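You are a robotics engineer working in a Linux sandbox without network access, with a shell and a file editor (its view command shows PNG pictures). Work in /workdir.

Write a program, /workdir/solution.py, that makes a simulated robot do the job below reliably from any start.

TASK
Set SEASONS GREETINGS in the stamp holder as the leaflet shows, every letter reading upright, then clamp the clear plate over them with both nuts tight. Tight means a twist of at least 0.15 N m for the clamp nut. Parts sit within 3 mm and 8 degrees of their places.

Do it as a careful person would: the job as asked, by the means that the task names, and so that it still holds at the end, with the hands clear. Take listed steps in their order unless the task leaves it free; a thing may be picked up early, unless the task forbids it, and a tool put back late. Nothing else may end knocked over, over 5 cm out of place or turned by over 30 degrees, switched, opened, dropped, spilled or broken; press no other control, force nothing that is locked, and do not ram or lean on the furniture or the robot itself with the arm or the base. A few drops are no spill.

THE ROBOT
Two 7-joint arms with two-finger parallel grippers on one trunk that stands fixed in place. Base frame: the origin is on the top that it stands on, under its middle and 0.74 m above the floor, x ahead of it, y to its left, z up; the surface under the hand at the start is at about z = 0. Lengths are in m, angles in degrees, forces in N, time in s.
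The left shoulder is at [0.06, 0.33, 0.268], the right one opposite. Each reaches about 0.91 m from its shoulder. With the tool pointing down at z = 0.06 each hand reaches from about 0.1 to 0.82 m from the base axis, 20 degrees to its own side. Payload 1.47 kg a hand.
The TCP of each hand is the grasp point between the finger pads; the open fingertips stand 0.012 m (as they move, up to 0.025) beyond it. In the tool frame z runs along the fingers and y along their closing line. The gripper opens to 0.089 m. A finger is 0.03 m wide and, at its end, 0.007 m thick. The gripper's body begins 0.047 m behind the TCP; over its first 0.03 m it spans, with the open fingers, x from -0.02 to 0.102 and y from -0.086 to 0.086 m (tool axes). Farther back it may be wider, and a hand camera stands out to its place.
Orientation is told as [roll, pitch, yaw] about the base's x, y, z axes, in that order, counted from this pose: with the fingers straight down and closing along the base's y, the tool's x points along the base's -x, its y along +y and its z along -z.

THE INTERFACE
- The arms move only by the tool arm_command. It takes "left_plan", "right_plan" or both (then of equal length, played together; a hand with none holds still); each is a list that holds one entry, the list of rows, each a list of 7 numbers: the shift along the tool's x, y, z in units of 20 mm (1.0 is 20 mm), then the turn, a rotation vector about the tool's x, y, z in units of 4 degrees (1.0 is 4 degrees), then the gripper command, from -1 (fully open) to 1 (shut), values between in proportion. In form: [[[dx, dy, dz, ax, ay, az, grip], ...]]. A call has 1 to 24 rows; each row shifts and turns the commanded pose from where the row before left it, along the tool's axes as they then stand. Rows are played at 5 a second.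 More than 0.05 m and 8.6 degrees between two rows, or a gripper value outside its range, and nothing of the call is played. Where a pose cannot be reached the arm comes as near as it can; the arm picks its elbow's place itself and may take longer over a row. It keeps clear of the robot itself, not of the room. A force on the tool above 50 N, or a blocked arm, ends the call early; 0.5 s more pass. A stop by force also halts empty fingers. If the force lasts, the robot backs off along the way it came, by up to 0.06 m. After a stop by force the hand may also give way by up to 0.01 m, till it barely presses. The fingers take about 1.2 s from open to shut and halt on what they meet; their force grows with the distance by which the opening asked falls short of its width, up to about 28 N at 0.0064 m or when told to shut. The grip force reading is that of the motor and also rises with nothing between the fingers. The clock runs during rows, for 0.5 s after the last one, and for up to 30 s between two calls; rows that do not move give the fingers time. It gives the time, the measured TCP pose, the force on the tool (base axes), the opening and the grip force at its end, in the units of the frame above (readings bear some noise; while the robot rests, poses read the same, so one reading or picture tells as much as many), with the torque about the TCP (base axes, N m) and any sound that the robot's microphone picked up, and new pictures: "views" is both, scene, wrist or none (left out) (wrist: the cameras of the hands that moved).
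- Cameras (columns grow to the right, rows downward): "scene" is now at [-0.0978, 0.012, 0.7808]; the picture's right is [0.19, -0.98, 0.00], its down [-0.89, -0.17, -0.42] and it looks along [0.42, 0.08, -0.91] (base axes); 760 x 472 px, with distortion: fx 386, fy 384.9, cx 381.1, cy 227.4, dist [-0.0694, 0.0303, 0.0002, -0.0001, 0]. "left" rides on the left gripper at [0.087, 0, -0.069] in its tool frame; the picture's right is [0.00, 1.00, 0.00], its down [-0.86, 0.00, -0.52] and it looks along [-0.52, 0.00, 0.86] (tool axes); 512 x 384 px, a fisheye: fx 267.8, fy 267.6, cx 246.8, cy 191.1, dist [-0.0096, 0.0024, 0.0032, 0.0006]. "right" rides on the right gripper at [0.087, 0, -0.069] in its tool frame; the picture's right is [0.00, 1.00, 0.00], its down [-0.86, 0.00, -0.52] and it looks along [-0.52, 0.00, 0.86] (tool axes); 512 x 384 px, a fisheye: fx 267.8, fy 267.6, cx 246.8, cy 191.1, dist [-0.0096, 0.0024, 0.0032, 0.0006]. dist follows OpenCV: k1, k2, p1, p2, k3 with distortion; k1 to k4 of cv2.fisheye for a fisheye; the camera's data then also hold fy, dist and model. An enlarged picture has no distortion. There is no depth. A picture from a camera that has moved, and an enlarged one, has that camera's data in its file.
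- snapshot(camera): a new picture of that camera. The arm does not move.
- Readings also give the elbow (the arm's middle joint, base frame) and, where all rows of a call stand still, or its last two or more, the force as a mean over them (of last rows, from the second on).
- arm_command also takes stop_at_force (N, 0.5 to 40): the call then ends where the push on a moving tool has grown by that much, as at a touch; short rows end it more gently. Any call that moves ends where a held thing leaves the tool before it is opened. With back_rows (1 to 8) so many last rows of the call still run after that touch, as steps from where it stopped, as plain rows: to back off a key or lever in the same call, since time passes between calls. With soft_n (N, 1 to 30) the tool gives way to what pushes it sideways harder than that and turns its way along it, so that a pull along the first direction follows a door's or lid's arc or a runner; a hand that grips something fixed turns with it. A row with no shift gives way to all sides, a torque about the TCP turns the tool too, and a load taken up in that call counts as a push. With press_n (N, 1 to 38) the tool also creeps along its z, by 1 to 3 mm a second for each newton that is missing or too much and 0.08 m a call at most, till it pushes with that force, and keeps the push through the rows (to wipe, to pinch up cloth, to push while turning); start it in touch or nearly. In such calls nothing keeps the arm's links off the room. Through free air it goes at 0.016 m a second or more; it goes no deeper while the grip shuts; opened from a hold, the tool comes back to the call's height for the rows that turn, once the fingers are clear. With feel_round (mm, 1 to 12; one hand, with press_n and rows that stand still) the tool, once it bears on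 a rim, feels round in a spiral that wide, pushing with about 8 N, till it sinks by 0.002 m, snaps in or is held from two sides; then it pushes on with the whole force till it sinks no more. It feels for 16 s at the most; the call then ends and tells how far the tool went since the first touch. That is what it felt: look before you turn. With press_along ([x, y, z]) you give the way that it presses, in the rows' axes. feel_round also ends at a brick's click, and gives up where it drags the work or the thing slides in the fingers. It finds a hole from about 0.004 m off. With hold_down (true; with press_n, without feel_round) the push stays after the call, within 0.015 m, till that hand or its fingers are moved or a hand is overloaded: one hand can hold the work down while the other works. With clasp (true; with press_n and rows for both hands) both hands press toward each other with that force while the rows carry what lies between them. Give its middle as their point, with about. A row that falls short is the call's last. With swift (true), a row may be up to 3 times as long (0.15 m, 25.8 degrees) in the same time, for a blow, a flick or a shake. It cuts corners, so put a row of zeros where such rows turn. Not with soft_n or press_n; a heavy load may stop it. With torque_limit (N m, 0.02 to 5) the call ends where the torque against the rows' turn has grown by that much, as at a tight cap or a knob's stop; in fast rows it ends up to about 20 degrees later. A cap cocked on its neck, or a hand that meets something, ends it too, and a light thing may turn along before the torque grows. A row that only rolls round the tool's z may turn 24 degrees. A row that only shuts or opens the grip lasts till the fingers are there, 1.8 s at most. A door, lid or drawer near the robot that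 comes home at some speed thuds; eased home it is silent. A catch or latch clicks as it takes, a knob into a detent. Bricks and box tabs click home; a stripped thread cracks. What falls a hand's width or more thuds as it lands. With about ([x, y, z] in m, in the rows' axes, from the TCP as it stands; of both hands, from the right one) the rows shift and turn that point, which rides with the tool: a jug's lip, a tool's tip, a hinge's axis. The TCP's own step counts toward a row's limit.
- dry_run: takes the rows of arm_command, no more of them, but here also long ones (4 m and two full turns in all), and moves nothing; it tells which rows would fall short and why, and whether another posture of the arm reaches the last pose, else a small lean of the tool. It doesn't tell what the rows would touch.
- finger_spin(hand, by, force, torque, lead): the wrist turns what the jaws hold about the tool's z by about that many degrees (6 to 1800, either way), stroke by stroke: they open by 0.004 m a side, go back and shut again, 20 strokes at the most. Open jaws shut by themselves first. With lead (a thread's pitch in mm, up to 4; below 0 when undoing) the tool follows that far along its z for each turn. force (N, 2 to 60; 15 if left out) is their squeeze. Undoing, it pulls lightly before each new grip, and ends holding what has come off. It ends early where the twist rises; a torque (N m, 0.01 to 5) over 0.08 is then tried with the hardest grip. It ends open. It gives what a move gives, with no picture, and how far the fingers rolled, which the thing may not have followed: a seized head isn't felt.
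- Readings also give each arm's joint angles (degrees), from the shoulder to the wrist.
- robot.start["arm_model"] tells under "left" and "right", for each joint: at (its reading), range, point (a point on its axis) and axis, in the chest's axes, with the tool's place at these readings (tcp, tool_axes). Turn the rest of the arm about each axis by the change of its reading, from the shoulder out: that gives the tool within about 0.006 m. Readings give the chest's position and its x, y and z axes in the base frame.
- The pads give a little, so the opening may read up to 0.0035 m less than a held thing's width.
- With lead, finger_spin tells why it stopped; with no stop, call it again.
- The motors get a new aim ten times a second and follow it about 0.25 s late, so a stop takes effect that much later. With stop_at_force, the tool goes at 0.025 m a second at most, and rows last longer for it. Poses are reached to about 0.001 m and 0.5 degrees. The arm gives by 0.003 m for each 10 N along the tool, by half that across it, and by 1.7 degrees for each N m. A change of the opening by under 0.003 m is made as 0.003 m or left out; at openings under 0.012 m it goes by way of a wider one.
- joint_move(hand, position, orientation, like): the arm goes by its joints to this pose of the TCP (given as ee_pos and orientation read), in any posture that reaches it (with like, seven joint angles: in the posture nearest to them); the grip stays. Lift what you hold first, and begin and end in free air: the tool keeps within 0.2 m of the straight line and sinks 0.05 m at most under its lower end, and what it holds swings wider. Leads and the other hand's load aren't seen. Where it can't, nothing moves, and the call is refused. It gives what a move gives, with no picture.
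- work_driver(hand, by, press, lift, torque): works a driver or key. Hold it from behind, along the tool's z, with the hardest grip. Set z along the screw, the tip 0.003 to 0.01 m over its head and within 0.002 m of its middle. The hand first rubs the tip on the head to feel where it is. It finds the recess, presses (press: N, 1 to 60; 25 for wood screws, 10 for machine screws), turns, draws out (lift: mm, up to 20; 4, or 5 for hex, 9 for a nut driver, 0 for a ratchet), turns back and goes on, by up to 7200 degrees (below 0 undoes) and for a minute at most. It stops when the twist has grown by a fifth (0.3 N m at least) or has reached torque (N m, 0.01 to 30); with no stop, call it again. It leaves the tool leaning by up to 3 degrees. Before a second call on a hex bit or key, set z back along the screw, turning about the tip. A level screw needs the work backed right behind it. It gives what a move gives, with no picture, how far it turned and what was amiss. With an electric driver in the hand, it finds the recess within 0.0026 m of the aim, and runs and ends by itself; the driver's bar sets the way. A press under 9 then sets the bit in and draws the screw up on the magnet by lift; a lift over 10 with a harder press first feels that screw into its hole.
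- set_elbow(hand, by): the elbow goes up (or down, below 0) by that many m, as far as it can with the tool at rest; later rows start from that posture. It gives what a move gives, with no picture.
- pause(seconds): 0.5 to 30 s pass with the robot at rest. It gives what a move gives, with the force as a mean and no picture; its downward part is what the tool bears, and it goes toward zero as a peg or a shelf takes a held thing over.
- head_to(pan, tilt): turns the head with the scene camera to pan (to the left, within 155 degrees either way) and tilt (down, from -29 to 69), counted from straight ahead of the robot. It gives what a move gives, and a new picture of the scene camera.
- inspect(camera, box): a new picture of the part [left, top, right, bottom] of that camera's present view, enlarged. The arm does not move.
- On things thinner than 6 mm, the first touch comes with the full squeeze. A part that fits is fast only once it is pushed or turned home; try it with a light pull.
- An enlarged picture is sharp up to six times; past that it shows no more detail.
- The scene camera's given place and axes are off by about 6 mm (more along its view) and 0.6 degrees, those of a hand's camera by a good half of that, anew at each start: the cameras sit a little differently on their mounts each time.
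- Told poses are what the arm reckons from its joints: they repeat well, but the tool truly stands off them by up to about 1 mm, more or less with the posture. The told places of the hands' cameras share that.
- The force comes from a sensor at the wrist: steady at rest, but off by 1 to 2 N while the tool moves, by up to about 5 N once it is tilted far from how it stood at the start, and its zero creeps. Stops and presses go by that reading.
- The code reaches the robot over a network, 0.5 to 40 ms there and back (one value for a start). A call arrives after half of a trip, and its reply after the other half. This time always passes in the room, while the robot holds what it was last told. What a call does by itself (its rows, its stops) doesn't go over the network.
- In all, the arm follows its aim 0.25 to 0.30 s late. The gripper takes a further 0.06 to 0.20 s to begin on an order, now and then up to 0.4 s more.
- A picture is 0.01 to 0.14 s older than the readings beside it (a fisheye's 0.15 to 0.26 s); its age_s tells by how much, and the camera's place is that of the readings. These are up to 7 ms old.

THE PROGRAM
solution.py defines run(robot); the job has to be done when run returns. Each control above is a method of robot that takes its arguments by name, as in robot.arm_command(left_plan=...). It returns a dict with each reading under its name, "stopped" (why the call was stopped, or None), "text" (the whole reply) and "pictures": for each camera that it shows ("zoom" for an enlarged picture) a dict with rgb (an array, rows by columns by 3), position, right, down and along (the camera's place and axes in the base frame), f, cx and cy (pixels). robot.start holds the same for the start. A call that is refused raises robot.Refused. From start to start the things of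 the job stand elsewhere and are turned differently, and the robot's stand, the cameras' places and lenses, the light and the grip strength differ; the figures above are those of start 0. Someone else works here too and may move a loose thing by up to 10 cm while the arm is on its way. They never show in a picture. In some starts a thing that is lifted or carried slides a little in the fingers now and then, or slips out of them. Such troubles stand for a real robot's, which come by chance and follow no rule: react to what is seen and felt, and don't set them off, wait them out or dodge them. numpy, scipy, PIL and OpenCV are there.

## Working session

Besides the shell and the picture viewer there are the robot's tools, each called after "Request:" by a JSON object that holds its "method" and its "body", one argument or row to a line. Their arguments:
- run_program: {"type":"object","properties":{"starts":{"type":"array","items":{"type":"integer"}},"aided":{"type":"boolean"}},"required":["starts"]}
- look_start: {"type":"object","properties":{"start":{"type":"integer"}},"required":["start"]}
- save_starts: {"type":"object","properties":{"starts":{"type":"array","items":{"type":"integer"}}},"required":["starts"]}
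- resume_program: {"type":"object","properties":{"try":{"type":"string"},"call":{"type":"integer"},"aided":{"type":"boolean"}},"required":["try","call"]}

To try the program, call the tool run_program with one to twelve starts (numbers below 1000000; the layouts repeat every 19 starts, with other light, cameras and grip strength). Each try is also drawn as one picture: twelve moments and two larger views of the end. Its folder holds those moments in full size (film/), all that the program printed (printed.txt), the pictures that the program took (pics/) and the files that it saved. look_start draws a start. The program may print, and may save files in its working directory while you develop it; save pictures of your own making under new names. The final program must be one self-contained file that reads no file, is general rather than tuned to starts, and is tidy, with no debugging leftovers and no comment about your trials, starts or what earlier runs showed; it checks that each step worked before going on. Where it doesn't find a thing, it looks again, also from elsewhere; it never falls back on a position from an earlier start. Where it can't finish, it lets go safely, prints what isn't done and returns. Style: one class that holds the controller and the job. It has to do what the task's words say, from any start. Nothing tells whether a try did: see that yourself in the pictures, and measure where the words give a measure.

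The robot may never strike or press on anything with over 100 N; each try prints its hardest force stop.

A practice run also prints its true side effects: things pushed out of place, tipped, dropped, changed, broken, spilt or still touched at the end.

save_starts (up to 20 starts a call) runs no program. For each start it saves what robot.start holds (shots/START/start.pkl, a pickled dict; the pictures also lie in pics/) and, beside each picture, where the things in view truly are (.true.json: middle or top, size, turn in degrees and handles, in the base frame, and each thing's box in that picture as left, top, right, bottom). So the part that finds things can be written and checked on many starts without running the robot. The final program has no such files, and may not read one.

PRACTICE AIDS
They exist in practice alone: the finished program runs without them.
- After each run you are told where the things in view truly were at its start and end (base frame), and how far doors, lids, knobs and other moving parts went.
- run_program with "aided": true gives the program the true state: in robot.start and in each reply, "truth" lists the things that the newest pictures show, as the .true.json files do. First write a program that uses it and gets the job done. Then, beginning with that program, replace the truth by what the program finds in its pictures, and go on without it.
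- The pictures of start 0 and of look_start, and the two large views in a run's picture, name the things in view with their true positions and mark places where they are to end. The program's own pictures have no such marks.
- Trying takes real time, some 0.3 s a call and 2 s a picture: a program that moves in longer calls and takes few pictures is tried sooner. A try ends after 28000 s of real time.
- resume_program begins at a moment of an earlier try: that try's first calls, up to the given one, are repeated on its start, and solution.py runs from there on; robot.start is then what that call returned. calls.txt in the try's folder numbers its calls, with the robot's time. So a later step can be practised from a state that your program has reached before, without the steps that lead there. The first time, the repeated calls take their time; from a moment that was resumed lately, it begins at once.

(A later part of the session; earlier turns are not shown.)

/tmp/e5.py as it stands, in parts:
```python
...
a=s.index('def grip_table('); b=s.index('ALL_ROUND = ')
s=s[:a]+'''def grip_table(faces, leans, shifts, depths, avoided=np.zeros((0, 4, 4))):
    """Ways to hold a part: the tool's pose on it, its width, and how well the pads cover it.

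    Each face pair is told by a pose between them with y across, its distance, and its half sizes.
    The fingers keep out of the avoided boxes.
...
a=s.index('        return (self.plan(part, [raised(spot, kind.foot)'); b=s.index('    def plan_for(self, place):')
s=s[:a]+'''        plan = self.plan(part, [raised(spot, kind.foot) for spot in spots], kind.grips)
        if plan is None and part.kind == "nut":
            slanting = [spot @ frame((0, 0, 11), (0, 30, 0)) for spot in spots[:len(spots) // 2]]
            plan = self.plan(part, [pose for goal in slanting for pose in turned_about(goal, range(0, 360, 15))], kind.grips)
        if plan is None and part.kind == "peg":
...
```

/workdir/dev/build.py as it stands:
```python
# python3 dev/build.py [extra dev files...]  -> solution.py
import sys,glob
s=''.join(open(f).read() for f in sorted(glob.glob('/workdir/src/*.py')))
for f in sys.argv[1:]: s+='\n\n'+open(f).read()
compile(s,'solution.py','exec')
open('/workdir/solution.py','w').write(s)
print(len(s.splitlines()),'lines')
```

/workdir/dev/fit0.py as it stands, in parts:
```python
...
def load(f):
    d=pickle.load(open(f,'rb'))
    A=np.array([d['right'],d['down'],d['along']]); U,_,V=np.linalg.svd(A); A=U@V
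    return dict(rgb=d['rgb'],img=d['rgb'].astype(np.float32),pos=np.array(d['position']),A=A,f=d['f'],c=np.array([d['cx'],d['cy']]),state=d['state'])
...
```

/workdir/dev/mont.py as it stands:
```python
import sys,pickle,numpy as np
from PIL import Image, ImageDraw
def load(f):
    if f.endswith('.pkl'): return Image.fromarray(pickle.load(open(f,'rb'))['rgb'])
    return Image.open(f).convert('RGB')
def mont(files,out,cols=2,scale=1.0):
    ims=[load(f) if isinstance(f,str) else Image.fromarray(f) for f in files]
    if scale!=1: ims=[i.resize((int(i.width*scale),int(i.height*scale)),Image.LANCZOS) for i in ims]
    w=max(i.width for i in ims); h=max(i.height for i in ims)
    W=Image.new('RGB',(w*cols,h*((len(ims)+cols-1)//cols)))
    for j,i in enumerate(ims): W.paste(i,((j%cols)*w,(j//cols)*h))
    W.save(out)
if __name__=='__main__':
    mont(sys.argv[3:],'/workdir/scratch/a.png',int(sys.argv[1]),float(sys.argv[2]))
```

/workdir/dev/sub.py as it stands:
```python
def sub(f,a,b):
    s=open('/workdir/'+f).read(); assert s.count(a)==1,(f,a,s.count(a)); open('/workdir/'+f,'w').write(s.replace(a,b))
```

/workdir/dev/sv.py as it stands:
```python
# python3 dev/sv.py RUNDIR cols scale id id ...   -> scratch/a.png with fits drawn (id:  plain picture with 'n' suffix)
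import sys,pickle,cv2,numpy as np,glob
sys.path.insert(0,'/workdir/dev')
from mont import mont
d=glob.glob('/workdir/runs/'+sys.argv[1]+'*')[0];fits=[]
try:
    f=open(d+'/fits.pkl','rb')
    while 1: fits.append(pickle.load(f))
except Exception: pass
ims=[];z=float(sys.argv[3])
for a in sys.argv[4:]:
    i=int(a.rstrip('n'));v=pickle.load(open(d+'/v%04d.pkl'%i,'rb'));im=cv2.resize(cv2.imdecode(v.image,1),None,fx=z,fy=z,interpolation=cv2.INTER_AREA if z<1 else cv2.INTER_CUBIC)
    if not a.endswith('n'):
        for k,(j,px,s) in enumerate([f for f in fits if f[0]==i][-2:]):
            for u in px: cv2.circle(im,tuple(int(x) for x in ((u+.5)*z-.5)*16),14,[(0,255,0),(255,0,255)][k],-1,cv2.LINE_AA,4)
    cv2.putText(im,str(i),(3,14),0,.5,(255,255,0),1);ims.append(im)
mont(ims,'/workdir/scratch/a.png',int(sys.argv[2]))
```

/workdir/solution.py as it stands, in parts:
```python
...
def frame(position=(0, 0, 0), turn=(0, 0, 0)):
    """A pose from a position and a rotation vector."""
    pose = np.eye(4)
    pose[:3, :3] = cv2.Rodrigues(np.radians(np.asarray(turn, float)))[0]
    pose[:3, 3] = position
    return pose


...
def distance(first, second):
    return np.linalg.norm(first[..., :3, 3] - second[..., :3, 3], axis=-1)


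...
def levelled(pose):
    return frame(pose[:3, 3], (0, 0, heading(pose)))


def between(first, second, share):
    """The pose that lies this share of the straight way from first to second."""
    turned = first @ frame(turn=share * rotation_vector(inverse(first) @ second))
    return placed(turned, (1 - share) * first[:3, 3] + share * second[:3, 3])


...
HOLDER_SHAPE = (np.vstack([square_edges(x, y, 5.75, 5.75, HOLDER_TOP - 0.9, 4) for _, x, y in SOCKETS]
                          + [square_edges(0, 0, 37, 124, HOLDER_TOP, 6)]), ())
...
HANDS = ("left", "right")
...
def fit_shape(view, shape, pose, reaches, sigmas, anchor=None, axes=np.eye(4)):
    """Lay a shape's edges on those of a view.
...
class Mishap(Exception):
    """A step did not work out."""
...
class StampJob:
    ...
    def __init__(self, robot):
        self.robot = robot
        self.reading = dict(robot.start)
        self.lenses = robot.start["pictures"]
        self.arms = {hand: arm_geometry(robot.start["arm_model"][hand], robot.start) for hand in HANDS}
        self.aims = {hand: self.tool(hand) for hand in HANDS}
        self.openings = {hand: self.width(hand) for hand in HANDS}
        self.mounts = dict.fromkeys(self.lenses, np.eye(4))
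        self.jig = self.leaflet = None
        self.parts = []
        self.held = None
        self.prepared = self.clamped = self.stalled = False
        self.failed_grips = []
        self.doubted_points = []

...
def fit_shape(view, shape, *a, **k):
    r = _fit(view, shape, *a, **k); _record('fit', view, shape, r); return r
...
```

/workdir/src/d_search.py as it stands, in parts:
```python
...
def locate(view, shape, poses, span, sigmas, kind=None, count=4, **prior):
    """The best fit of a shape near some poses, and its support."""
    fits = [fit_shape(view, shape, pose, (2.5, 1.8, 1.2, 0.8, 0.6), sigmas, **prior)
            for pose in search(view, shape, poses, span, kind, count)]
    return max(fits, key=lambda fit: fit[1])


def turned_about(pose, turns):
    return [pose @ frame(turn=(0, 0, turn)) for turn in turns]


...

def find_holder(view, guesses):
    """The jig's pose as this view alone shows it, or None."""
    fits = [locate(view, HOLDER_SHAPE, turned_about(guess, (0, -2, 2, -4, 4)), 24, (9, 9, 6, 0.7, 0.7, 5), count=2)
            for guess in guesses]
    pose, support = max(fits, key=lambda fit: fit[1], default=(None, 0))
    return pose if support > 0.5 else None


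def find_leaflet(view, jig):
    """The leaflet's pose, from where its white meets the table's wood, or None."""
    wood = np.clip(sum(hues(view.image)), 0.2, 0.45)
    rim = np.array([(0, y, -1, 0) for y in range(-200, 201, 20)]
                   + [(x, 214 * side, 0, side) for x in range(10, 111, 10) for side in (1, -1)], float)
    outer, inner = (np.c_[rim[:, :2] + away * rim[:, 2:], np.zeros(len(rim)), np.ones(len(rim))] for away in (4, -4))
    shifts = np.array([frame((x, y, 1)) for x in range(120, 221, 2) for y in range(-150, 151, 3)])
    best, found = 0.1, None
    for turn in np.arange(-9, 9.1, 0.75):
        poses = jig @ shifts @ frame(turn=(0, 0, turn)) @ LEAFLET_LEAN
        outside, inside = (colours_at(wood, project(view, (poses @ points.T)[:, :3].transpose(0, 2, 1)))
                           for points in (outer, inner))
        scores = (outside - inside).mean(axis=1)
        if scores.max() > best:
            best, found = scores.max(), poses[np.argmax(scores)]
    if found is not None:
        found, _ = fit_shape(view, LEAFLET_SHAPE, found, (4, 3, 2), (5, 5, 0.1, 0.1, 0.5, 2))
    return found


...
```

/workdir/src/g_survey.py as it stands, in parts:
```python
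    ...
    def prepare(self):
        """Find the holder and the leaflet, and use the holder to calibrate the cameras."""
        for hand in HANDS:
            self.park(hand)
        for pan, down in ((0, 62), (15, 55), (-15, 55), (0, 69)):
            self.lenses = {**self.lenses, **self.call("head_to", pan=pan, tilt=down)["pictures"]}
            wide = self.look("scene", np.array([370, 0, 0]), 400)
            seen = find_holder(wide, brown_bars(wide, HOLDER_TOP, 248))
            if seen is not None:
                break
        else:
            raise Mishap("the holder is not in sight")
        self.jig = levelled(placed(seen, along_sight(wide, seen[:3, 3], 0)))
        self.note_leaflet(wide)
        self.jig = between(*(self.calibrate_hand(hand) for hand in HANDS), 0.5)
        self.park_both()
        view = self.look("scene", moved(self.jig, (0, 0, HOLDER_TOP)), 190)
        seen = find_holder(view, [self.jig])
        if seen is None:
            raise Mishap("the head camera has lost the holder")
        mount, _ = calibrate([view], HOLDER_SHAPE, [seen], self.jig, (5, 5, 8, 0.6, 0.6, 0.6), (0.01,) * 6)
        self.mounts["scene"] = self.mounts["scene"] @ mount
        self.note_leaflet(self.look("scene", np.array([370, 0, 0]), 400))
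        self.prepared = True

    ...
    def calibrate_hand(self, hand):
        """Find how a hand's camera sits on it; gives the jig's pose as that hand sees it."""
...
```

Request:
{"method": "run_program", "body": {
  "starts": [2,5,7,18,15,10]
}}

```text
start 2: the program ran to its end; ended at 323 s after 241 calls; force stops 0; side effects: none; picture: runs/030_start2/film.png
truly, at the start (base frame, m): peg letter s middle [0.453, 0.094, 0.028], turned -58.0 degrees; peg letter e middle [0.264, 0.252, 0.028], turned 59.0 degrees; peg letter a middle [0.302, -0.32, 0.028], turned 105.0 degrees; peg letter s middle [0.523, 0.088, 0.008], turned -67.0 degrees; peg letter o middle [0.258, -0.341, 0.028], turned -153.0 degrees; peg letter n middle [0.425, -0.348, 0.028], turned 89.0 degrees; peg letter s middle [0.5, -0.216, 0.028], turned -68.0 degrees; peg letter g middle [0.463, 0.265, 0.018], turned 107.0 degrees; peg letter r middle [0.483, 0.03, 0.028], turned -120.0 degrees; peg letter e middle [0.385, -0.359, 0.028], turned -18.0 degrees; peg letter e middle [0.376, 0.266, 0.028], turned 52.0 degrees; peg letter t middle [0.307, 0.207, 0.028], turned 77.0 degrees; peg letter i middle [0.474, -0.034, 0.028], turned -125.0 degrees; peg letter n middle [0.508, 0.21, 0.028], turned 45.0 degrees; peg letter g middle [0.348, -0.354, 0.028], turned 140.0 degrees; peg letter s middle [0.465, -0.18, 0.028], turned 51.0 degrees
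truly, at the end (base frame, m): peg letter s middle [0.453, 0.094, 0.028], turned -58.0 degrees; peg letter e middle [0.264, 0.252, 0.028], turned 59.0 degrees; peg letter a middle [0.302, -0.32, 0.028], turned 105.0 degrees; peg letter s middle [0.523, 0.088, 0.008], turned -67.0 degrees; peg letter o middle [0.258, -0.341, 0.028], turned -153.0 degrees; peg letter n middle [0.425, -0.348, 0.028], turned 89.0 degrees; peg letter s middle [0.5, -0.216, 0.028], turned -68.0 degrees; peg letter g middle [0.463, 0.265, 0.018], turned 107.0 degrees; peg letter r middle [0.483, 0.03, 0.028], turned -120.0 degrees; peg letter e middle [0.385, -0.359, 0.028], turned -18.0 degrees; peg letter e middle [0.376, 0.266, 0.028], turned 52.0 degrees; peg letter t middle [0.307, 0.207, 0.028], turned 77.0 degrees; peg letter i middle [0.474, -0.034, 0.028], turned -125.0 degrees; peg letter n middle [0.508, 0.21, 0.028], turned 45.0 degrees; peg letter g middle [0.348, -0.354, 0.028], turned 140.0 degrees; peg letter s middle [0.465, -0.18, 0.028], turned 51.0 degrees
Trouble: the right camera does not show the holder
Trouble: the right camera does not show the holder
Trouble: the right camera does not show the holder
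Trouble: the right camera does not show the holder
Trouble: the right camera does not show the holder
Trouble: the right camera does not show the holder
Trouble: the right camera does not show the holder
Trouble: the right camera does not show the holder
Not done: set the S, set the E, set the A, set the S, set the O, set the N, set the S, set the G, set the R, set the E, set the E, set the T, set the I, set the N, set the G, set the S, set the plate, set the nut, set the nut, tighten the nuts

start 5: the program ran to its end; ended at 1229 s after 674 calls; force stops 0; side effects: none; picture: runs/030_start5/film.png
truly, at the start (base frame, m): peg letter s middle [0.444, 0.179, 0.028], turned 127.0 degrees; peg letter e middle [0.251, 0.155, 0.028], turned -63.0 degrees; peg letter a middle [0.503, -0.243, 0.018], turned -144.0 degrees; peg letter s middle [0.4, 0.143, 0.028], turned -3.0 degrees; peg letter o middle [0.265, -0.256, 0.028], turned 122.0 degrees; peg letter n middle [0.354, -0.242, 0.028], turned 128.0 degrees; peg letter s middle [0.42, 0.019, 0.028], turned 93.0 degrees; peg letter g middle [0.323, 0.37, 0.028], turned 50.0 degrees; peg letter r middle [0.458, 0.276, 0.028], turned -105.0 degrees; peg letter e middle [0.253, 0.051, 0.028], turned -25.0 degrees; peg letter e middle [0.244, 0.359, 0.028], turned -107.0 degrees; peg letter t middle [0.458, 0.374, 0.028], turned 40.0 degrees; peg letter i middle [0.295, -0.117, 0.032], turned -90.0 degrees; peg letter n middle [0.414, 0.358, 0.028], turned -19.0 degrees; peg letter g middle [0.199, -0.248, 0.028], turned 94.0 degrees; peg letter s middle [0.451, -0.008, 0.028], turned 72.0 degrees
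truly, at the end (base frame, m): peg letter s middle [0.361, 0.121, 0.03], turned -90.0 degrees; peg letter e middle [0.361, 0.1, 0.031], turned -90.0 degrees; peg letter a middle [0.361, 0.081, 0.03], turned -90.0 degrees; peg letter s middle [0.361, 0.06, 0.03], turned -90.0 degrees; peg letter o middle [0.361, 0.04, 0.03], turned 90.0 degrees; peg letter n middle [0.361, 0.02, 0.03], turned -90.0 degrees; peg letter s middle [0.361, 0.001, 0.03], turned -90.0 degrees; peg letter g middle [0.319, 0.001, 0.03], turned -90.0 degrees; peg letter r middle [0.319, 0.121, 0.031], turned -91.0 degrees; peg letter e middle [0.319, 0.101, 0.03], turned -91.0 degrees; peg letter e middle [0.319, 0.081, 0.03], turned -90.0 degrees; peg letter t middle [0.319, 0.061, 0.03], turned -90.0 degrees; peg letter i middle [0.319, 0.041, 0.03], turned -90.0 degrees; peg letter n middle [0.319, 0.021, 0.03], turned -90.0 degrees; peg letter g middle [0.319, 0.141, 0.031], turned -90.0 degrees; peg letter s middle [0.319, -0.019, 0.03], turned -90.0 degrees
Trouble: the peg is not between the fingers
Trouble: the peg is not between the fingers
Trouble: the peg is not between the fingers
Trouble: the peg is not between the fingers
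Trouble: the peg is not between the fingers
Trouble: the right hand was stopped on its way
The letters are set and the plate is clamped.

start 7: the program ran to its end; ended at 1632 s after 1160 calls; force stops 0; side effects: none; picture: runs/030_start7/film.png
truly, at the start (base frame, m): peg letter s middle [0.401, 0.129, 0.028], turned -106.0 degrees; peg letter e middle [0.41, 0.306, 0.028], turned -81.0 degrees; peg letter a middle [0.252, -0.256, 0.028], turned -147.0 degrees; peg letter s middle [0.455, 0.221, 0.028], turned -92.0 degrees; peg letter o middle [0.438, -0.291, 0.028], turned 31.0 degrees; peg letter n middle [0.428, -0.223, 0.028], turned 100.0 degrees; peg letter s middle [0.441, 0.013, 0.028], turned 136.0 degrees; peg letter g middle [0.458, 0.309, 0.028], turned -153.0 degrees; peg letter r middle [0.35, 0.187, 0.032], turned -90.0 degrees; peg letter e middle [0.392, -0.294, 0.028], turned 132.0 degrees; peg letter e middle [0.252, 0.23, 0.028], turned 100.0 degrees; peg letter t middle [0.405, 0.235, 0.032], turned -180.0 degrees; peg letter i middle [0.257, -0.194, 0.028], turned 34.0 degrees; peg letter n middle [0.279, 0.329, 0.028], turned -119.0 degrees; peg letter g middle [0.223, -0.303, 0.028], turned -18.0 degrees; peg letter s middle [0.475, -0.022, 0.019], turned 90.0 degrees
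truly, at the end (base frame, m): peg letter s middle [0.361, 0.012, 0.031], turned -90.0 degrees; peg letter e middle [0.41, 0.308, 0.028], turned -81.0 degrees; peg letter a middle [0.36, 0.032, 0.031], turned -90.0 degrees; peg letter s middle [0.36, 0.072, 0.031], turned -90.0 degrees; peg letter o middle [0.426, -0.077, 0.028], turned 90.0 degrees; peg letter n middle [0.429, -0.221, 0.028], turned 100.0 degrees; peg letter s middle [0.222, 0.263, 0.018], turned -63.0 degrees; peg letter g middle [0.458, 0.311, 0.028], turned -153.0 degrees; peg letter r middle [0.35, 0.189, 0.032], turned -90.0 degrees; peg letter e middle [0.36, 0.052, 0.031], turned -90.0 degrees; peg letter e middle [0.233, 0.184, 0.028], turned -61.0 degrees; peg letter t middle [0.405, 0.237, 0.032], turned -180.0 degrees; peg letter i middle [0.258, -0.192, 0.028], turned 34.0 degrees; peg letter n middle [0.279, 0.331, 0.028], turned -119.0 degrees; peg letter g middle [0.224, -0.301, 0.028], turned -18.0 degrees; peg letter s middle [0.476, -0.022, 0.016], turned 90.0 degrees
Trouble: the peg does not go in
Trouble: the peg does not go in
Trouble: the peg does not go in
Trouble: the peg does not go in
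Trouble: the peg does not go in
Trouble: no O came into its place
Trouble: no O came into its place
Trouble: no O came into its place
Not done: set the O, set the N, set the S, set the G, set the R, set the E, set the E, set the T, set the I, set the N, set the G, set the S, set the plate, set the nut, set the nut, tighten the nuts

start 18: the program ran to its end; ended at 1104 s after 526 calls; force stops 0; side effects: none; picture: runs/030_start18/film.png
truly, at the start (base frame, m): peg letter s middle [0.451, 0.157, 0.028], turned -82.0 degrees; peg letter e middle [0.239, 0.351, 0.028], turned -152.0 degrees; peg letter a middle [0.4, -0.165, 0.032], turned -90.0 degrees; peg letter s middle [0.498, 0.235, 0.028], turned 145.0 degrees; peg letter o middle [0.345, -0.213, 0.032], turned -90.0 degrees; peg letter n middle [0.493, -0.246, 0.028], turned 116.0 degrees; peg letter s middle [0.486, 0.011, 0.028], turned 150.0 degrees; peg letter g middle [0.343, 0.378, 0.028], turned -161.0 degrees; peg letter r middle [0.499, 0.06, 0.028], turned -72.0 degrees; peg letter e middle [0.264, -0.254, 0.028], turned -93.0 degrees; peg letter e middle [0.458, 0.364, 0.028], turned -168.0 degrees; peg letter t middle [0.303, 0.347, 0.028], turned 120.0 degrees; peg letter i middle [0.526, -0.136, 0.016], turned 89.0 degrees; peg letter n middle [0.345, 0.333, 0.032], turned -90.0 degrees; peg letter g middle [0.528, -0.167, 0.008], turned -52.0 degrees; peg letter s middle [0.455, -0.037, 0.028], turned 6.0 degrees
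truly, at the end (base frame, m): peg letter s middle [0.411, 0.061, 0.03], turned -90.0 degrees; peg letter e middle [0.369, 0.101, 0.03], turned -90.0 degrees; peg letter a middle [0.411, 0.081, 0.031], turned -90.0 degrees; peg letter s middle [0.411, 0.12, 0.031], turned -90.0 degrees; peg letter o middle [0.411, 0.04, 0.031], turned -90.0 degrees; peg letter n middle [0.411, 0.021, 0.031], turned 90.0 degrees; peg letter s middle [0.369, -0.019, 0.03], turned -90.0 degrees; peg letter g middle [0.369, 0.14, 0.03], turned -90.0 degrees; peg letter r middle [0.369, 0.121, 0.03], turned -90.0 degrees; peg letter e middle [0.369, 0.081, 0.03], turned -90.0 degrees; peg letter e middle [0.411, 0.1, 0.031], turned -90.0 degrees; peg letter t middle [0.369, 0.061, 0.03], turned -90.0 degrees; peg letter i middle [0.369, 0.041, 0.03], turned 90.0 degrees; peg letter n middle [0.369, 0.021, 0.03], turned -90.0 degrees; peg letter g middle [0.369, 0.001, 0.03], turned -90.0 degrees; peg letter s middle [0.411, 0.001, 0.031], turned -90.0 degrees
Trouble: a peg is not where it was seen
The letters are set and the plate is clamped.

start 15: the program ran to its end; ended at 1102 s after 558 calls; force stops 0; side effects: none; picture: runs/030_start15/film.png
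truly, at the start (base frame, m): peg letter s middle [0.482, -0.081, 0.028], turned 5.0 degrees; peg letter e middle [0.315, 0.287, 0.028], turned -24.0 degrees; peg letter a middle [0.492, -0.163, 0.028], turned 80.0 degrees; peg letter s middle [0.486, 0.272, 0.028], turned 134.0 degrees; peg letter o middle [0.323, -0.223, 0.028], turned 176.0 degrees; peg letter n middle [0.401, -0.247, 0.028], turned -54.0 degrees; peg letter s middle [0.485, 0.059, 0.028], turned -40.0 degrees; peg letter g middle [0.271, 0.437, 0.018], turned -93.0 degrees; peg letter r middle [0.482, 0.119, 0.028], turned -34.0 degrees; peg letter e middle [0.276, -0.228, 0.028], turned -97.0 degrees; peg letter e middle [0.506, 0.307, 0.028], turned -19.0 degrees; peg letter t middle [0.483, 0.352, 0.028], turned 117.0 degrees; peg letter i middle [0.318, -0.061, 0.028], turned -44.0 degrees; peg letter n middle [0.354, 0.358, 0.028], turned 5.0 degrees; peg letter g middle [0.455, -0.248, 0.028], turned -28.0 degrees; peg letter s middle [0.525, 0.004, 0.02], turned -46.0 degrees
truly, at the end (base frame, m): peg letter s middle [0.411, 0.0, 0.031], turned -93.0 degrees; peg letter e middle [0.411, 0.1, 0.03], turned -90.0 degrees; peg letter a middle [0.411, 0.08, 0.031], turned -90.0 degrees; peg letter s middle [0.411, 0.12, 0.031], turned -90.0 degrees; peg letter o middle [0.411, 0.04, 0.031], turned -90.0 degrees; peg letter n middle [0.411, 0.02, 0.031], turned -90.0 degrees; peg letter s middle [0.411, 0.06, 0.031], turned -90.0 degrees; peg letter g middle [0.368, 0.0, 0.03], turned -90.0 degrees; peg letter r middle [0.37, 0.12, 0.03], turned -90.0 degrees; peg letter e middle [0.369, 0.08, 0.03], turned -90.0 degrees; peg letter e middle [0.369, 0.1, 0.03], turned -90.0 degrees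; peg letter t middle [0.369, 0.06, 0.03], turned -90.0 degrees; peg letter i middle [0.369, 0.04, 0.03], turned 89.0 degrees; peg letter n middle [0.369, 0.02, 0.03], turned 90.0 degrees; peg letter g middle [0.37, 0.14, 0.03], turned -90.0 degrees; peg letter s middle [0.368, -0.02, 0.03], turned -90.0 degrees
Trouble: the peg is not between the fingers
The letters are set and the plate is clamped.

start 10: the program ran to its end; ended at 879 s after 630 calls; force stops 0; side effects: none; picture: runs/030_start10/film.png
truly, at the start (base frame, m): peg letter s middle [0.506, 0.25, 0.028], turned 75.0 degrees; peg letter e middle [0.299, 0.394, 0.028], turned -171.0 degrees; peg letter a middle [0.36, -0.197, 0.028], turned -38.0 degrees; peg letter s middle [0.455, 0.243, 0.028], turned 22.0 degrees; peg letter o middle [0.487, -0.17, 0.028], turned 51.0 degrees; peg letter n middle [0.416, -0.203, 0.028], turned -39.0 degrees; peg letter s middle [0.418, -0.041, 0.028], turned -17.0 degrees; peg letter g middle [0.371, 0.425, 0.028], turned -96.0 degrees; peg letter r middle [0.449, 0.201, 0.028], turned -78.0 degrees; peg letter e middle [0.283, -0.179, 0.028], turned -36.0 degrees; peg letter e middle [0.484, 0.408, 0.028], turned -15.0 degrees; peg letter t middle [0.455, 0.335, 0.032], turned -180.0 degrees; peg letter i middle [0.476, 0.053, 0.028], turned -41.0 degrees; peg letter n middle [0.301, 0.356, 0.028], turned -67.0 degrees; peg letter g middle [0.345, -0.115, 0.032], turned -90.0 degrees; peg letter s middle [0.503, 0.138, 0.028], turned -14.0 degrees
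truly, at the end (base frame, m): peg letter s middle [0.369, 0.03, 0.031], turned -90.0 degrees; peg letter e middle [0.369, 0.15, 0.031], turned -90.0 degrees; peg letter a middle [0.41, 0.13, 0.031], turned -90.0 degrees; peg letter s middle [0.41, 0.17, 0.031], turned -90.0 degrees; peg letter o middle [0.41, 0.089, 0.031], turned 90.0 degrees; peg letter n middle [0.41, 0.07, 0.031], turned -90.0 degrees; peg letter s middle [0.411, 0.05, 0.031], turned -90.0 degrees; peg letter g middle [0.369, 0.05, 0.031], turned -90.0 degrees; peg letter r middle [0.369, 0.169, 0.031], turned -90.0 degrees; peg letter e middle [0.368, 0.13, 0.031], turned -90.0 degrees; peg letter e middle [0.41, 0.15, 0.031], turned -90.0 degrees; peg letter t middle [0.368, 0.11, 0.031], turned -90.0 degrees; peg letter i middle [0.369, 0.089, 0.031], turned -90.0 degrees; peg letter n middle [0.369, 0.069, 0.031], turned -89.0 degrees; peg letter g middle [0.368, 0.189, 0.031], turned -90.0 degrees; peg letter s middle [0.41, 0.109, 0.031], turned -90.0 degrees
Trouble: the peg does not go in
Trouble: the peg does not go in
Trouble: no nut can be taken
Trouble: no nut can be taken
Trouble: no nut can be taken
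Trouble: no nut can be taken
Trouble: no nut can be taken
Trouble: no nut can be taken
Not done: set the nut, tighten the nuts
```

```bash
cd /workdir; python3 dev/lg.py 030 12
```

```text
== 030_start10 FAIL 879.0 1887 c630 texts 11 tight 0 slides 3.4@229.5
   128.3 c101 MISHAP in insert the peg does not go in
   178.7 c143 MISHAP in insert the peg does not go in
   448.6 aside E r [299, 398, 37] 15/15 -> [475, 208, 37] t0
   622.5 c448 read G 0.83 [-0.9 -1.6] 0
   622.5 c448 read E 0.75 [-0. 1.6] 0
   625.6 c451 read N 0.90 [-0.2 -1.6] 0
   797.7 c488 MISHAP in fill no nut can be taken
   800.9 c510 MISHAP in fill no nut can be taken
   823.4 c546 MISHAP in fill no nut can be taken
   848.0 c583 MISHAP in fill no nut can be taken
   873.0 c620 MISHAP in fill no nut can be taken
   879.0 c630 MISHAP in fill no nut can be taken
== 030_start15 DONE 1101.9 2324 c558 texts 1 tight 3 slides 2.8@229.8 8.9@434.8 6.0@508.0
   399.7 c280 MISHAP in pick the peg is not between the fingers
   434.8 aside G l [270, 439, 8] 43/45 -> [303, -61, 18] t90
   460.8 aside G r [300, -64, 18] 23/68 -> [295, -145, 37] t0
   508.0 aside S l [538, -7, 16] 5/30 -> [304, -65, 18] t90
   537.4 aside S r [304, -67, 18] 30/60 -> [295, -65, 37] t0
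   567.6 c408 read T 0.86 [-0.6 -1.6] 0
   567.6 c408 read I 0.43 [-1.2 -1.6] 0
== 030_start18 DONE 1104.4 2385 c526 texts 3 tight 2 slides 2.5@512.5
   414.1 aside I r [533, -136, 22] 2/45 -> [325, 15, 37] t0
   419.3 c272 read I 0.83 [ 0.7 -0.4] 0
   484.0 c314 MISHAP in measure a peg is not where it was seen
   512.5 aside G l [535, -161, 8] 29/30 -> [289, -127, 18] t90
   543.8 aside G l [289, -129, 18] 30/60 -> [305, 25, 37] t0
   647.0 aside nut r [137, 183, 8] 8/8 -> [255, 95, 18] t0
== 030_start2 FAIL 323.1 437 c241 texts 0 tight 0 slides 
   47.7 c31 MISHAP in calibrate_hand the right camera does not show the holder
   85.0 c61 MISHAP in calibrate_hand the right camera does not show the holder
   126.3 c91 MISHAP in calibrate_hand the right camera does not show the holder
   164.5 c121 MISHAP in calibrate_hand the right camera does not show the holder
   200.8 c151 MISHAP in calibrate_hand the right camera does not show the holder
   243.6 c181 MISHAP in calibrate_hand the right camera does not show the holder
   283.3 c211 MISHAP in calibrate_hand the right camera does not show the holder
   323.1 c241 MISHAP in calibrate_hand the right camera does not show the holder
== 030_start5 DONE 1229.4 2525 c674 texts 1 tight 2 slides 10.3@239.5
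   112.9 c84 MISHAP in pick the peg is not between the fingers
   133.7 c104 MISHAP in pick the peg is not between the fingers
   154.7 c124 MISHAP in pick the peg is not between the fingers
   176.2 c144 MISHAP in pick the peg is not between the fingers
   196.5 c164 MISHAP in pick the peg is not between the fingers
   239.5 aside A r [499, -240, 5] 35/53 -> [240, -177, 18] t90
   269.2 c218 MISHAP in travel the right hand was stopped on its way
   298.9 aside A r [243, -154, 18] 38/53 -> [424, -55, 37] t0
   437.1 aside G l [198, -247, 37] 15/15 -> [244, -184, 37] t0
   664.8 aside plate l [239, -60, 18] 0/0 -> [234, -134, 18] t0
   687.8 aside plate l [189, -23, 18] 0/0 -> [425, -25, 18] t0
== 030_start7 FAIL 1631.6 3298 c1160 texts 29 tight 0 slides 6.1@438.9
   115.8 aside E r [360, 46, 40] 0/0 -> [235, 178, 37] t0
   162.5 aside E r [360, 46, 40] 0/0 -> [235, 178, 37] t0
   207.4 aside E r [359, 47, 40] 0/0 -> [235, 178, 37] t0
   235.2 c173 MISHAP in insert the peg does not go in
   298.5 aside E r [360, 46, 39] 0/0 -> [435, 108, 37] t0
   394.4 aside S r [360, 6, 40] 0/0 -> [425, -62, 37] t0
   438.9 aside S r [360, 4, 40] 1/15 -> [235, 238, 37] t0
   478.2 c344 MISHAP in insert the peg does not go in
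   528.3 c386 MISHAP in insert the peg does not go in
   645.7 c478 MISHAP in insert the peg does not go in
   705.6 c524 MISHAP in insert the peg does not go in
   811.1 aside O r [361, -13, 40] 0/0 -> [425, -82, 37] t0
   ... 20 more
```

```bash
cd /workdir; for s in 2 7 10; do head -42 runs/030_start$s/log.txt | grep "locate\|calib \|prepared" | cut -c14-150 | head -12; echo; done; python3 dev/sv.py 030_start2 4 0.62 22 25 28 31; cp scratch/a.png scratch/b1.png;  python3 dev/sv.py 030_start7 4 0.62 8 11 14 17 22 25 28 31; python3 -c "
import cv2,numpy as np
ims=[cv2.imread('scratch/'+n+'.png') for n in ('b1','a')]
cv2.imwrite('scratch/a.png',np.vstack(ims))"
```

```text
c8     locate v8 sup 0.72 [393.39 -38.56  -1.32] [0.9 0.3 0.4]
c11     locate v11 sup 0.91 [393.12 -38.74   0.85] [ 0.3 -0.3  0.3]
c14     locate v14 sup 0.91 [386.99 -40.81   0.78] [-0.   0.1  0.1]
c17     locate v17 sup 0.95 [387.34 -41.1    0.91] [-0.3  0.1  0.2]
c17 calib left [2.9  0.41 0.31] [ 0.4 -0.   0.3] jig [390.18 -39.93   0.  ] [ 0.  0. -0.]
c22     locate v22 sup 0.80 [388.15 -18.74   6.58] [ 0.5 -0.1  0.1]
c25     locate v25 sup 0.47 [388.54 -17.6    5.6 ] [-0.2 -0.5  0.1]
c28     locate v28 sup 0.70 [391.88 -40.49   5.48] [-0.4  0.2  0. ]
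c31     locate v31 sup 0.88 [392.09 -40.63   6.31] [-0.4 -0.2  0.1]
c38     locate v38 sup 0.75 [390.1  -39.73  -1.57] [0.6 0.3 0.1]
c41     locate v41 sup 0.91 [389.89 -40.12   0.13] [-0.2 -0.1 -0.1]
c44     locate v44 sup 0.92 [390.38 -39.94   0.62] [ 0.2 -0.1 -0.1]

c8     locate v8 sup 0.75 [342.19  11.05  -2.64] [0.8 0.2 0.3]
c11     locate v11 sup 0.90 [342.1   10.53  -0.8 ] [0.1 0.  0.2]
c14     locate v14 sup 0.92 [337.84  10.82  -0.33] [ 0.3 -0.1  0.1]
c17     locate v17 sup 0.95 [337.81  10.65  -0.59] [ 0.1 -0.1  0.1]
c17 calib left [ 2.99  0.81 -0.72] [ 0.1 -0.2 -0.1] jig [339.98  10.63  -0.  ] [0.  0.  0.1]
c22     locate v22 sup 0.89 [339.18  14.97  -2.15] [-0.1 -0.2  0.1]
c25     locate v25 sup 0.90 [339.07  15.14  -2.07] [ 0.1 -0.4  0.1]
c28     locate v28 sup 0.77 [341.19  25.83  -2.45] [0.  0.1 0.1]
c31     locate v31 sup 0.90 [341.2    5.46  -2.5 ] [-0.2  0.2  0.1]
c31 calib right [-4.43  1.6  -1.71] [0.1 0.7 0.5] jig [340.11  15.16  -0.  ] [-0. -0.  0.]
c34 prepared [ 0.69 -6.39 -9.75] [-0.2  0.2  0.2] leaflet [146.07  -0.18   0.98] [ 0.   0.6 -0.1]
c58     locate v58 sup 0.92 [454.36 222.51  35.75] [-0.1 -0.  -1.6]

c8     locate v8 sup 0.89 [392.13 112.97  -0.93] [0.1 0.2 0. ]
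c11     locate v11 sup 0.87 [392.34 113.04  -0.85] [0.3 0.1 0. ]
c14     locate v14 sup 0.89 [388.33 108.57  -0.6 ] [-0.  -0.2  0.1]
c17     locate v17 sup 0.96 [388.16 108.65  -0.54] [-0.1 -0.2  0.1]
c17 calib left [ 3.   -0.81 -1.6 ] [ 0.2 -0.2 -0.2] jig [390.23 110.77  -0.  ] [ 0.  -0.   0.1]
c22     locate v22 sup 0.83 [389.49 110.02   3.57] [-0.2 -0.2  0.2]
c25     locate v25 sup 0.64 [389.29 130.15   3.84] [ 0.2 -0.2  0.2]
c28     locate v28 sup 0.83 [391.69 110.51   3.18] [-0.2 -0.   0.1]
c31     locate v31 sup 0.85 [391.52 110.39   3.37] [-0.1  0.   0.1]
c31 calib right [-0.86 -5.44  0.88] [-0.1 -0.1 -0. ] jig [390.44 114.48   0.  ] [-0.  -0.   0.1]
c34 prepared [-0.17 -7.89 13.32] [-0.1  0.2 -0.2] leaflet [146.4   -0.41   1.  ] [-0.  -0.  -0.1]
c58     locate v58 sup 0.89 [454.54 243.29  36.79] [  0.8   1.3 112.1]
```

View /workdir/scratch/a.png

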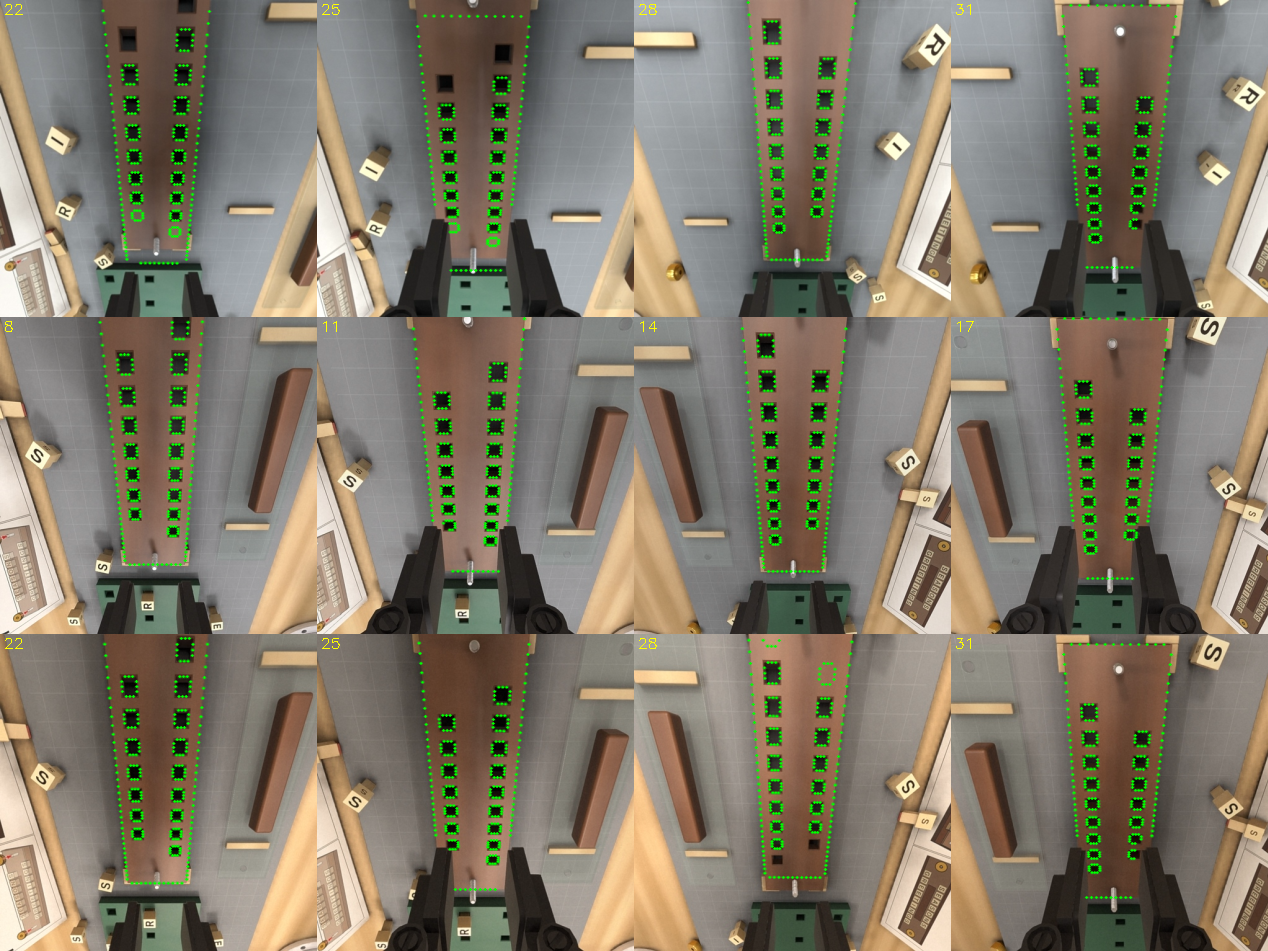

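```bash
cd /workdir; cat > /tmp/e8.py <<'EOF'
exec(open('dev/sub.py').read())
s=open('src/d_search.py').read()
a=s.index('def find_holder('); b=s.index('def find_leaflet(')
s=s[:a]+'''def find_holder(view, guesses):
    """The jig's pose as this view alone shows it, or None.  Fits that are one socket apart look much alike."""
    sigmas = (9, 9, 6, 0.7, 0.7, 5)
    fits = [locate(view, HOLDER_SHAPE, turned_about(guess, (0, -2, 2, -4, 4)), 24, sigmas, count=2) for guess in guesses]
    rivals = [fit_shape(view, HOLDER_SHAPE, pose @ frame((0, shift, 0)), (2.5, 1.8, 1.2, 0.8, 0.6), sigmas,
                        anchor=levelled(pose) @ frame((0, shift, 0))) for pose, _ in fits for shift in (-20, 0, 20)]
    pose, support = max(rivals, key=lambda fit: fit[1], default=(None, 0))
    return pose if support > 0.5 else None


'''+s[b:]
open('src/d_search.py','w').write(s)
sub('src/g_survey.py','''        self.jig = between(*(self.calibrate_hand(hand) for hand in HANDS), 0.5)
''','''        self.mounts = dict.fromkeys(self.lenses, np.eye(4))
        jigs = [self.calibrate_hand(hand) for hand in HANDS]
        if distance(*jigs) > 3:
            raise Mishap("the hands' cameras do not agree on where the holder is")
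        self.jig = between(*jigs, 0.5)
''')
EOF
python3 /tmp/e8.py; python3 dev/build.py; cat > /tmp/h1.py <<'EOF'
exec(open('/workdir/solution.py').read())
import pickle,glob
np.set_printoptions(precision=1,suppress=True)
_f=fit_shape
for d in sorted(glob.glob('/workdir/runs/030_*'))+['/workdir/runs/029_start18']:
    out=[]
    for f in sorted(glob.glob(d+'/v*.pkl'))[1:10]:
        v=pickle.load(open(f,'rb')); v.image=cv2.imdecode(v.image,1).astype(np.float32)
        p=find_holder(v,[v.jig])
        if p is None: out.append('None'); continue
        s=[fit_shape(v,HOLDER_SHAPE,p@frame((0,k,0)),(2.5,1.8,1.2,0.8,0.6),(9,9,6,.7,.7,5))[1] for k in (0,-20,20)]
        out.append('%.0f:%.2f/%.2f'%((p-v.jig)[1,3],s[0],max(s[1:])))
    print(d[-8:],' '.join(out))
EOF
python3 /tmp/h1.py
```

```text
1634 lines
_start10 -4:0.88/0.81 -4:0.87/0.79 -9:0.88/0.84 -9:0.96/0.79 -7:0.82/0.76 -7:0.82/0.72 -7:0.81/0.77 -7:0.83/0.75 3:0.95/0.76
_start15 -3:0.89/0.81 -3:0.92/0.79 4:0.93/0.81 3:0.95/0.81 -3:0.87/0.80 -3:0.85/0.78 0:0.79/0.73 -0:0.91/0.77 0:0.95/0.72
_start18 4:0.74/0.72 4:0.75/0.68 1:0.84/0.78 2:0.87/0.77 7:0.81/0.75 7:0.75/0.65 -1:0.73/0.70 -1:0.81/0.75 -3:0.94/0.71
0_start2 -7:0.78/0.73 -7:0.91/0.78 -9:0.88/0.84 -9:0.94/0.80 -7:0.86/0.80 13:0.72/0.89 -9:0.66/0.63 -9:0.85/0.76 -0:0.93/0.74
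0_start5 -1:0.70/0.69 1:0.88/0.77 -6:0.88/0.82 -6:0.94/0.81 18:0.71/0.77 -2:0.79/0.76 -5:0.67/0.62 -6:0.86/0.75 2:0.93/0.71
0_start7 -6:0.82/0.80 -6:0.90/0.79 -6:0.92/0.84 -6:0.94/0.82 -1:0.88/0.82 -1:0.89/0.81 -11:0.80/0.76 -11:0.89/0.80 4:0.93/0.67
_start18 4:0.77/0.73 4:0.78/0.68 2:0.84/0.77 2:0.89/0.76 7:0.80/0.74 7:0.76/0.67 -1:0.69/0.73 -1:0.86/0.74 -3:0.94/0.71
```

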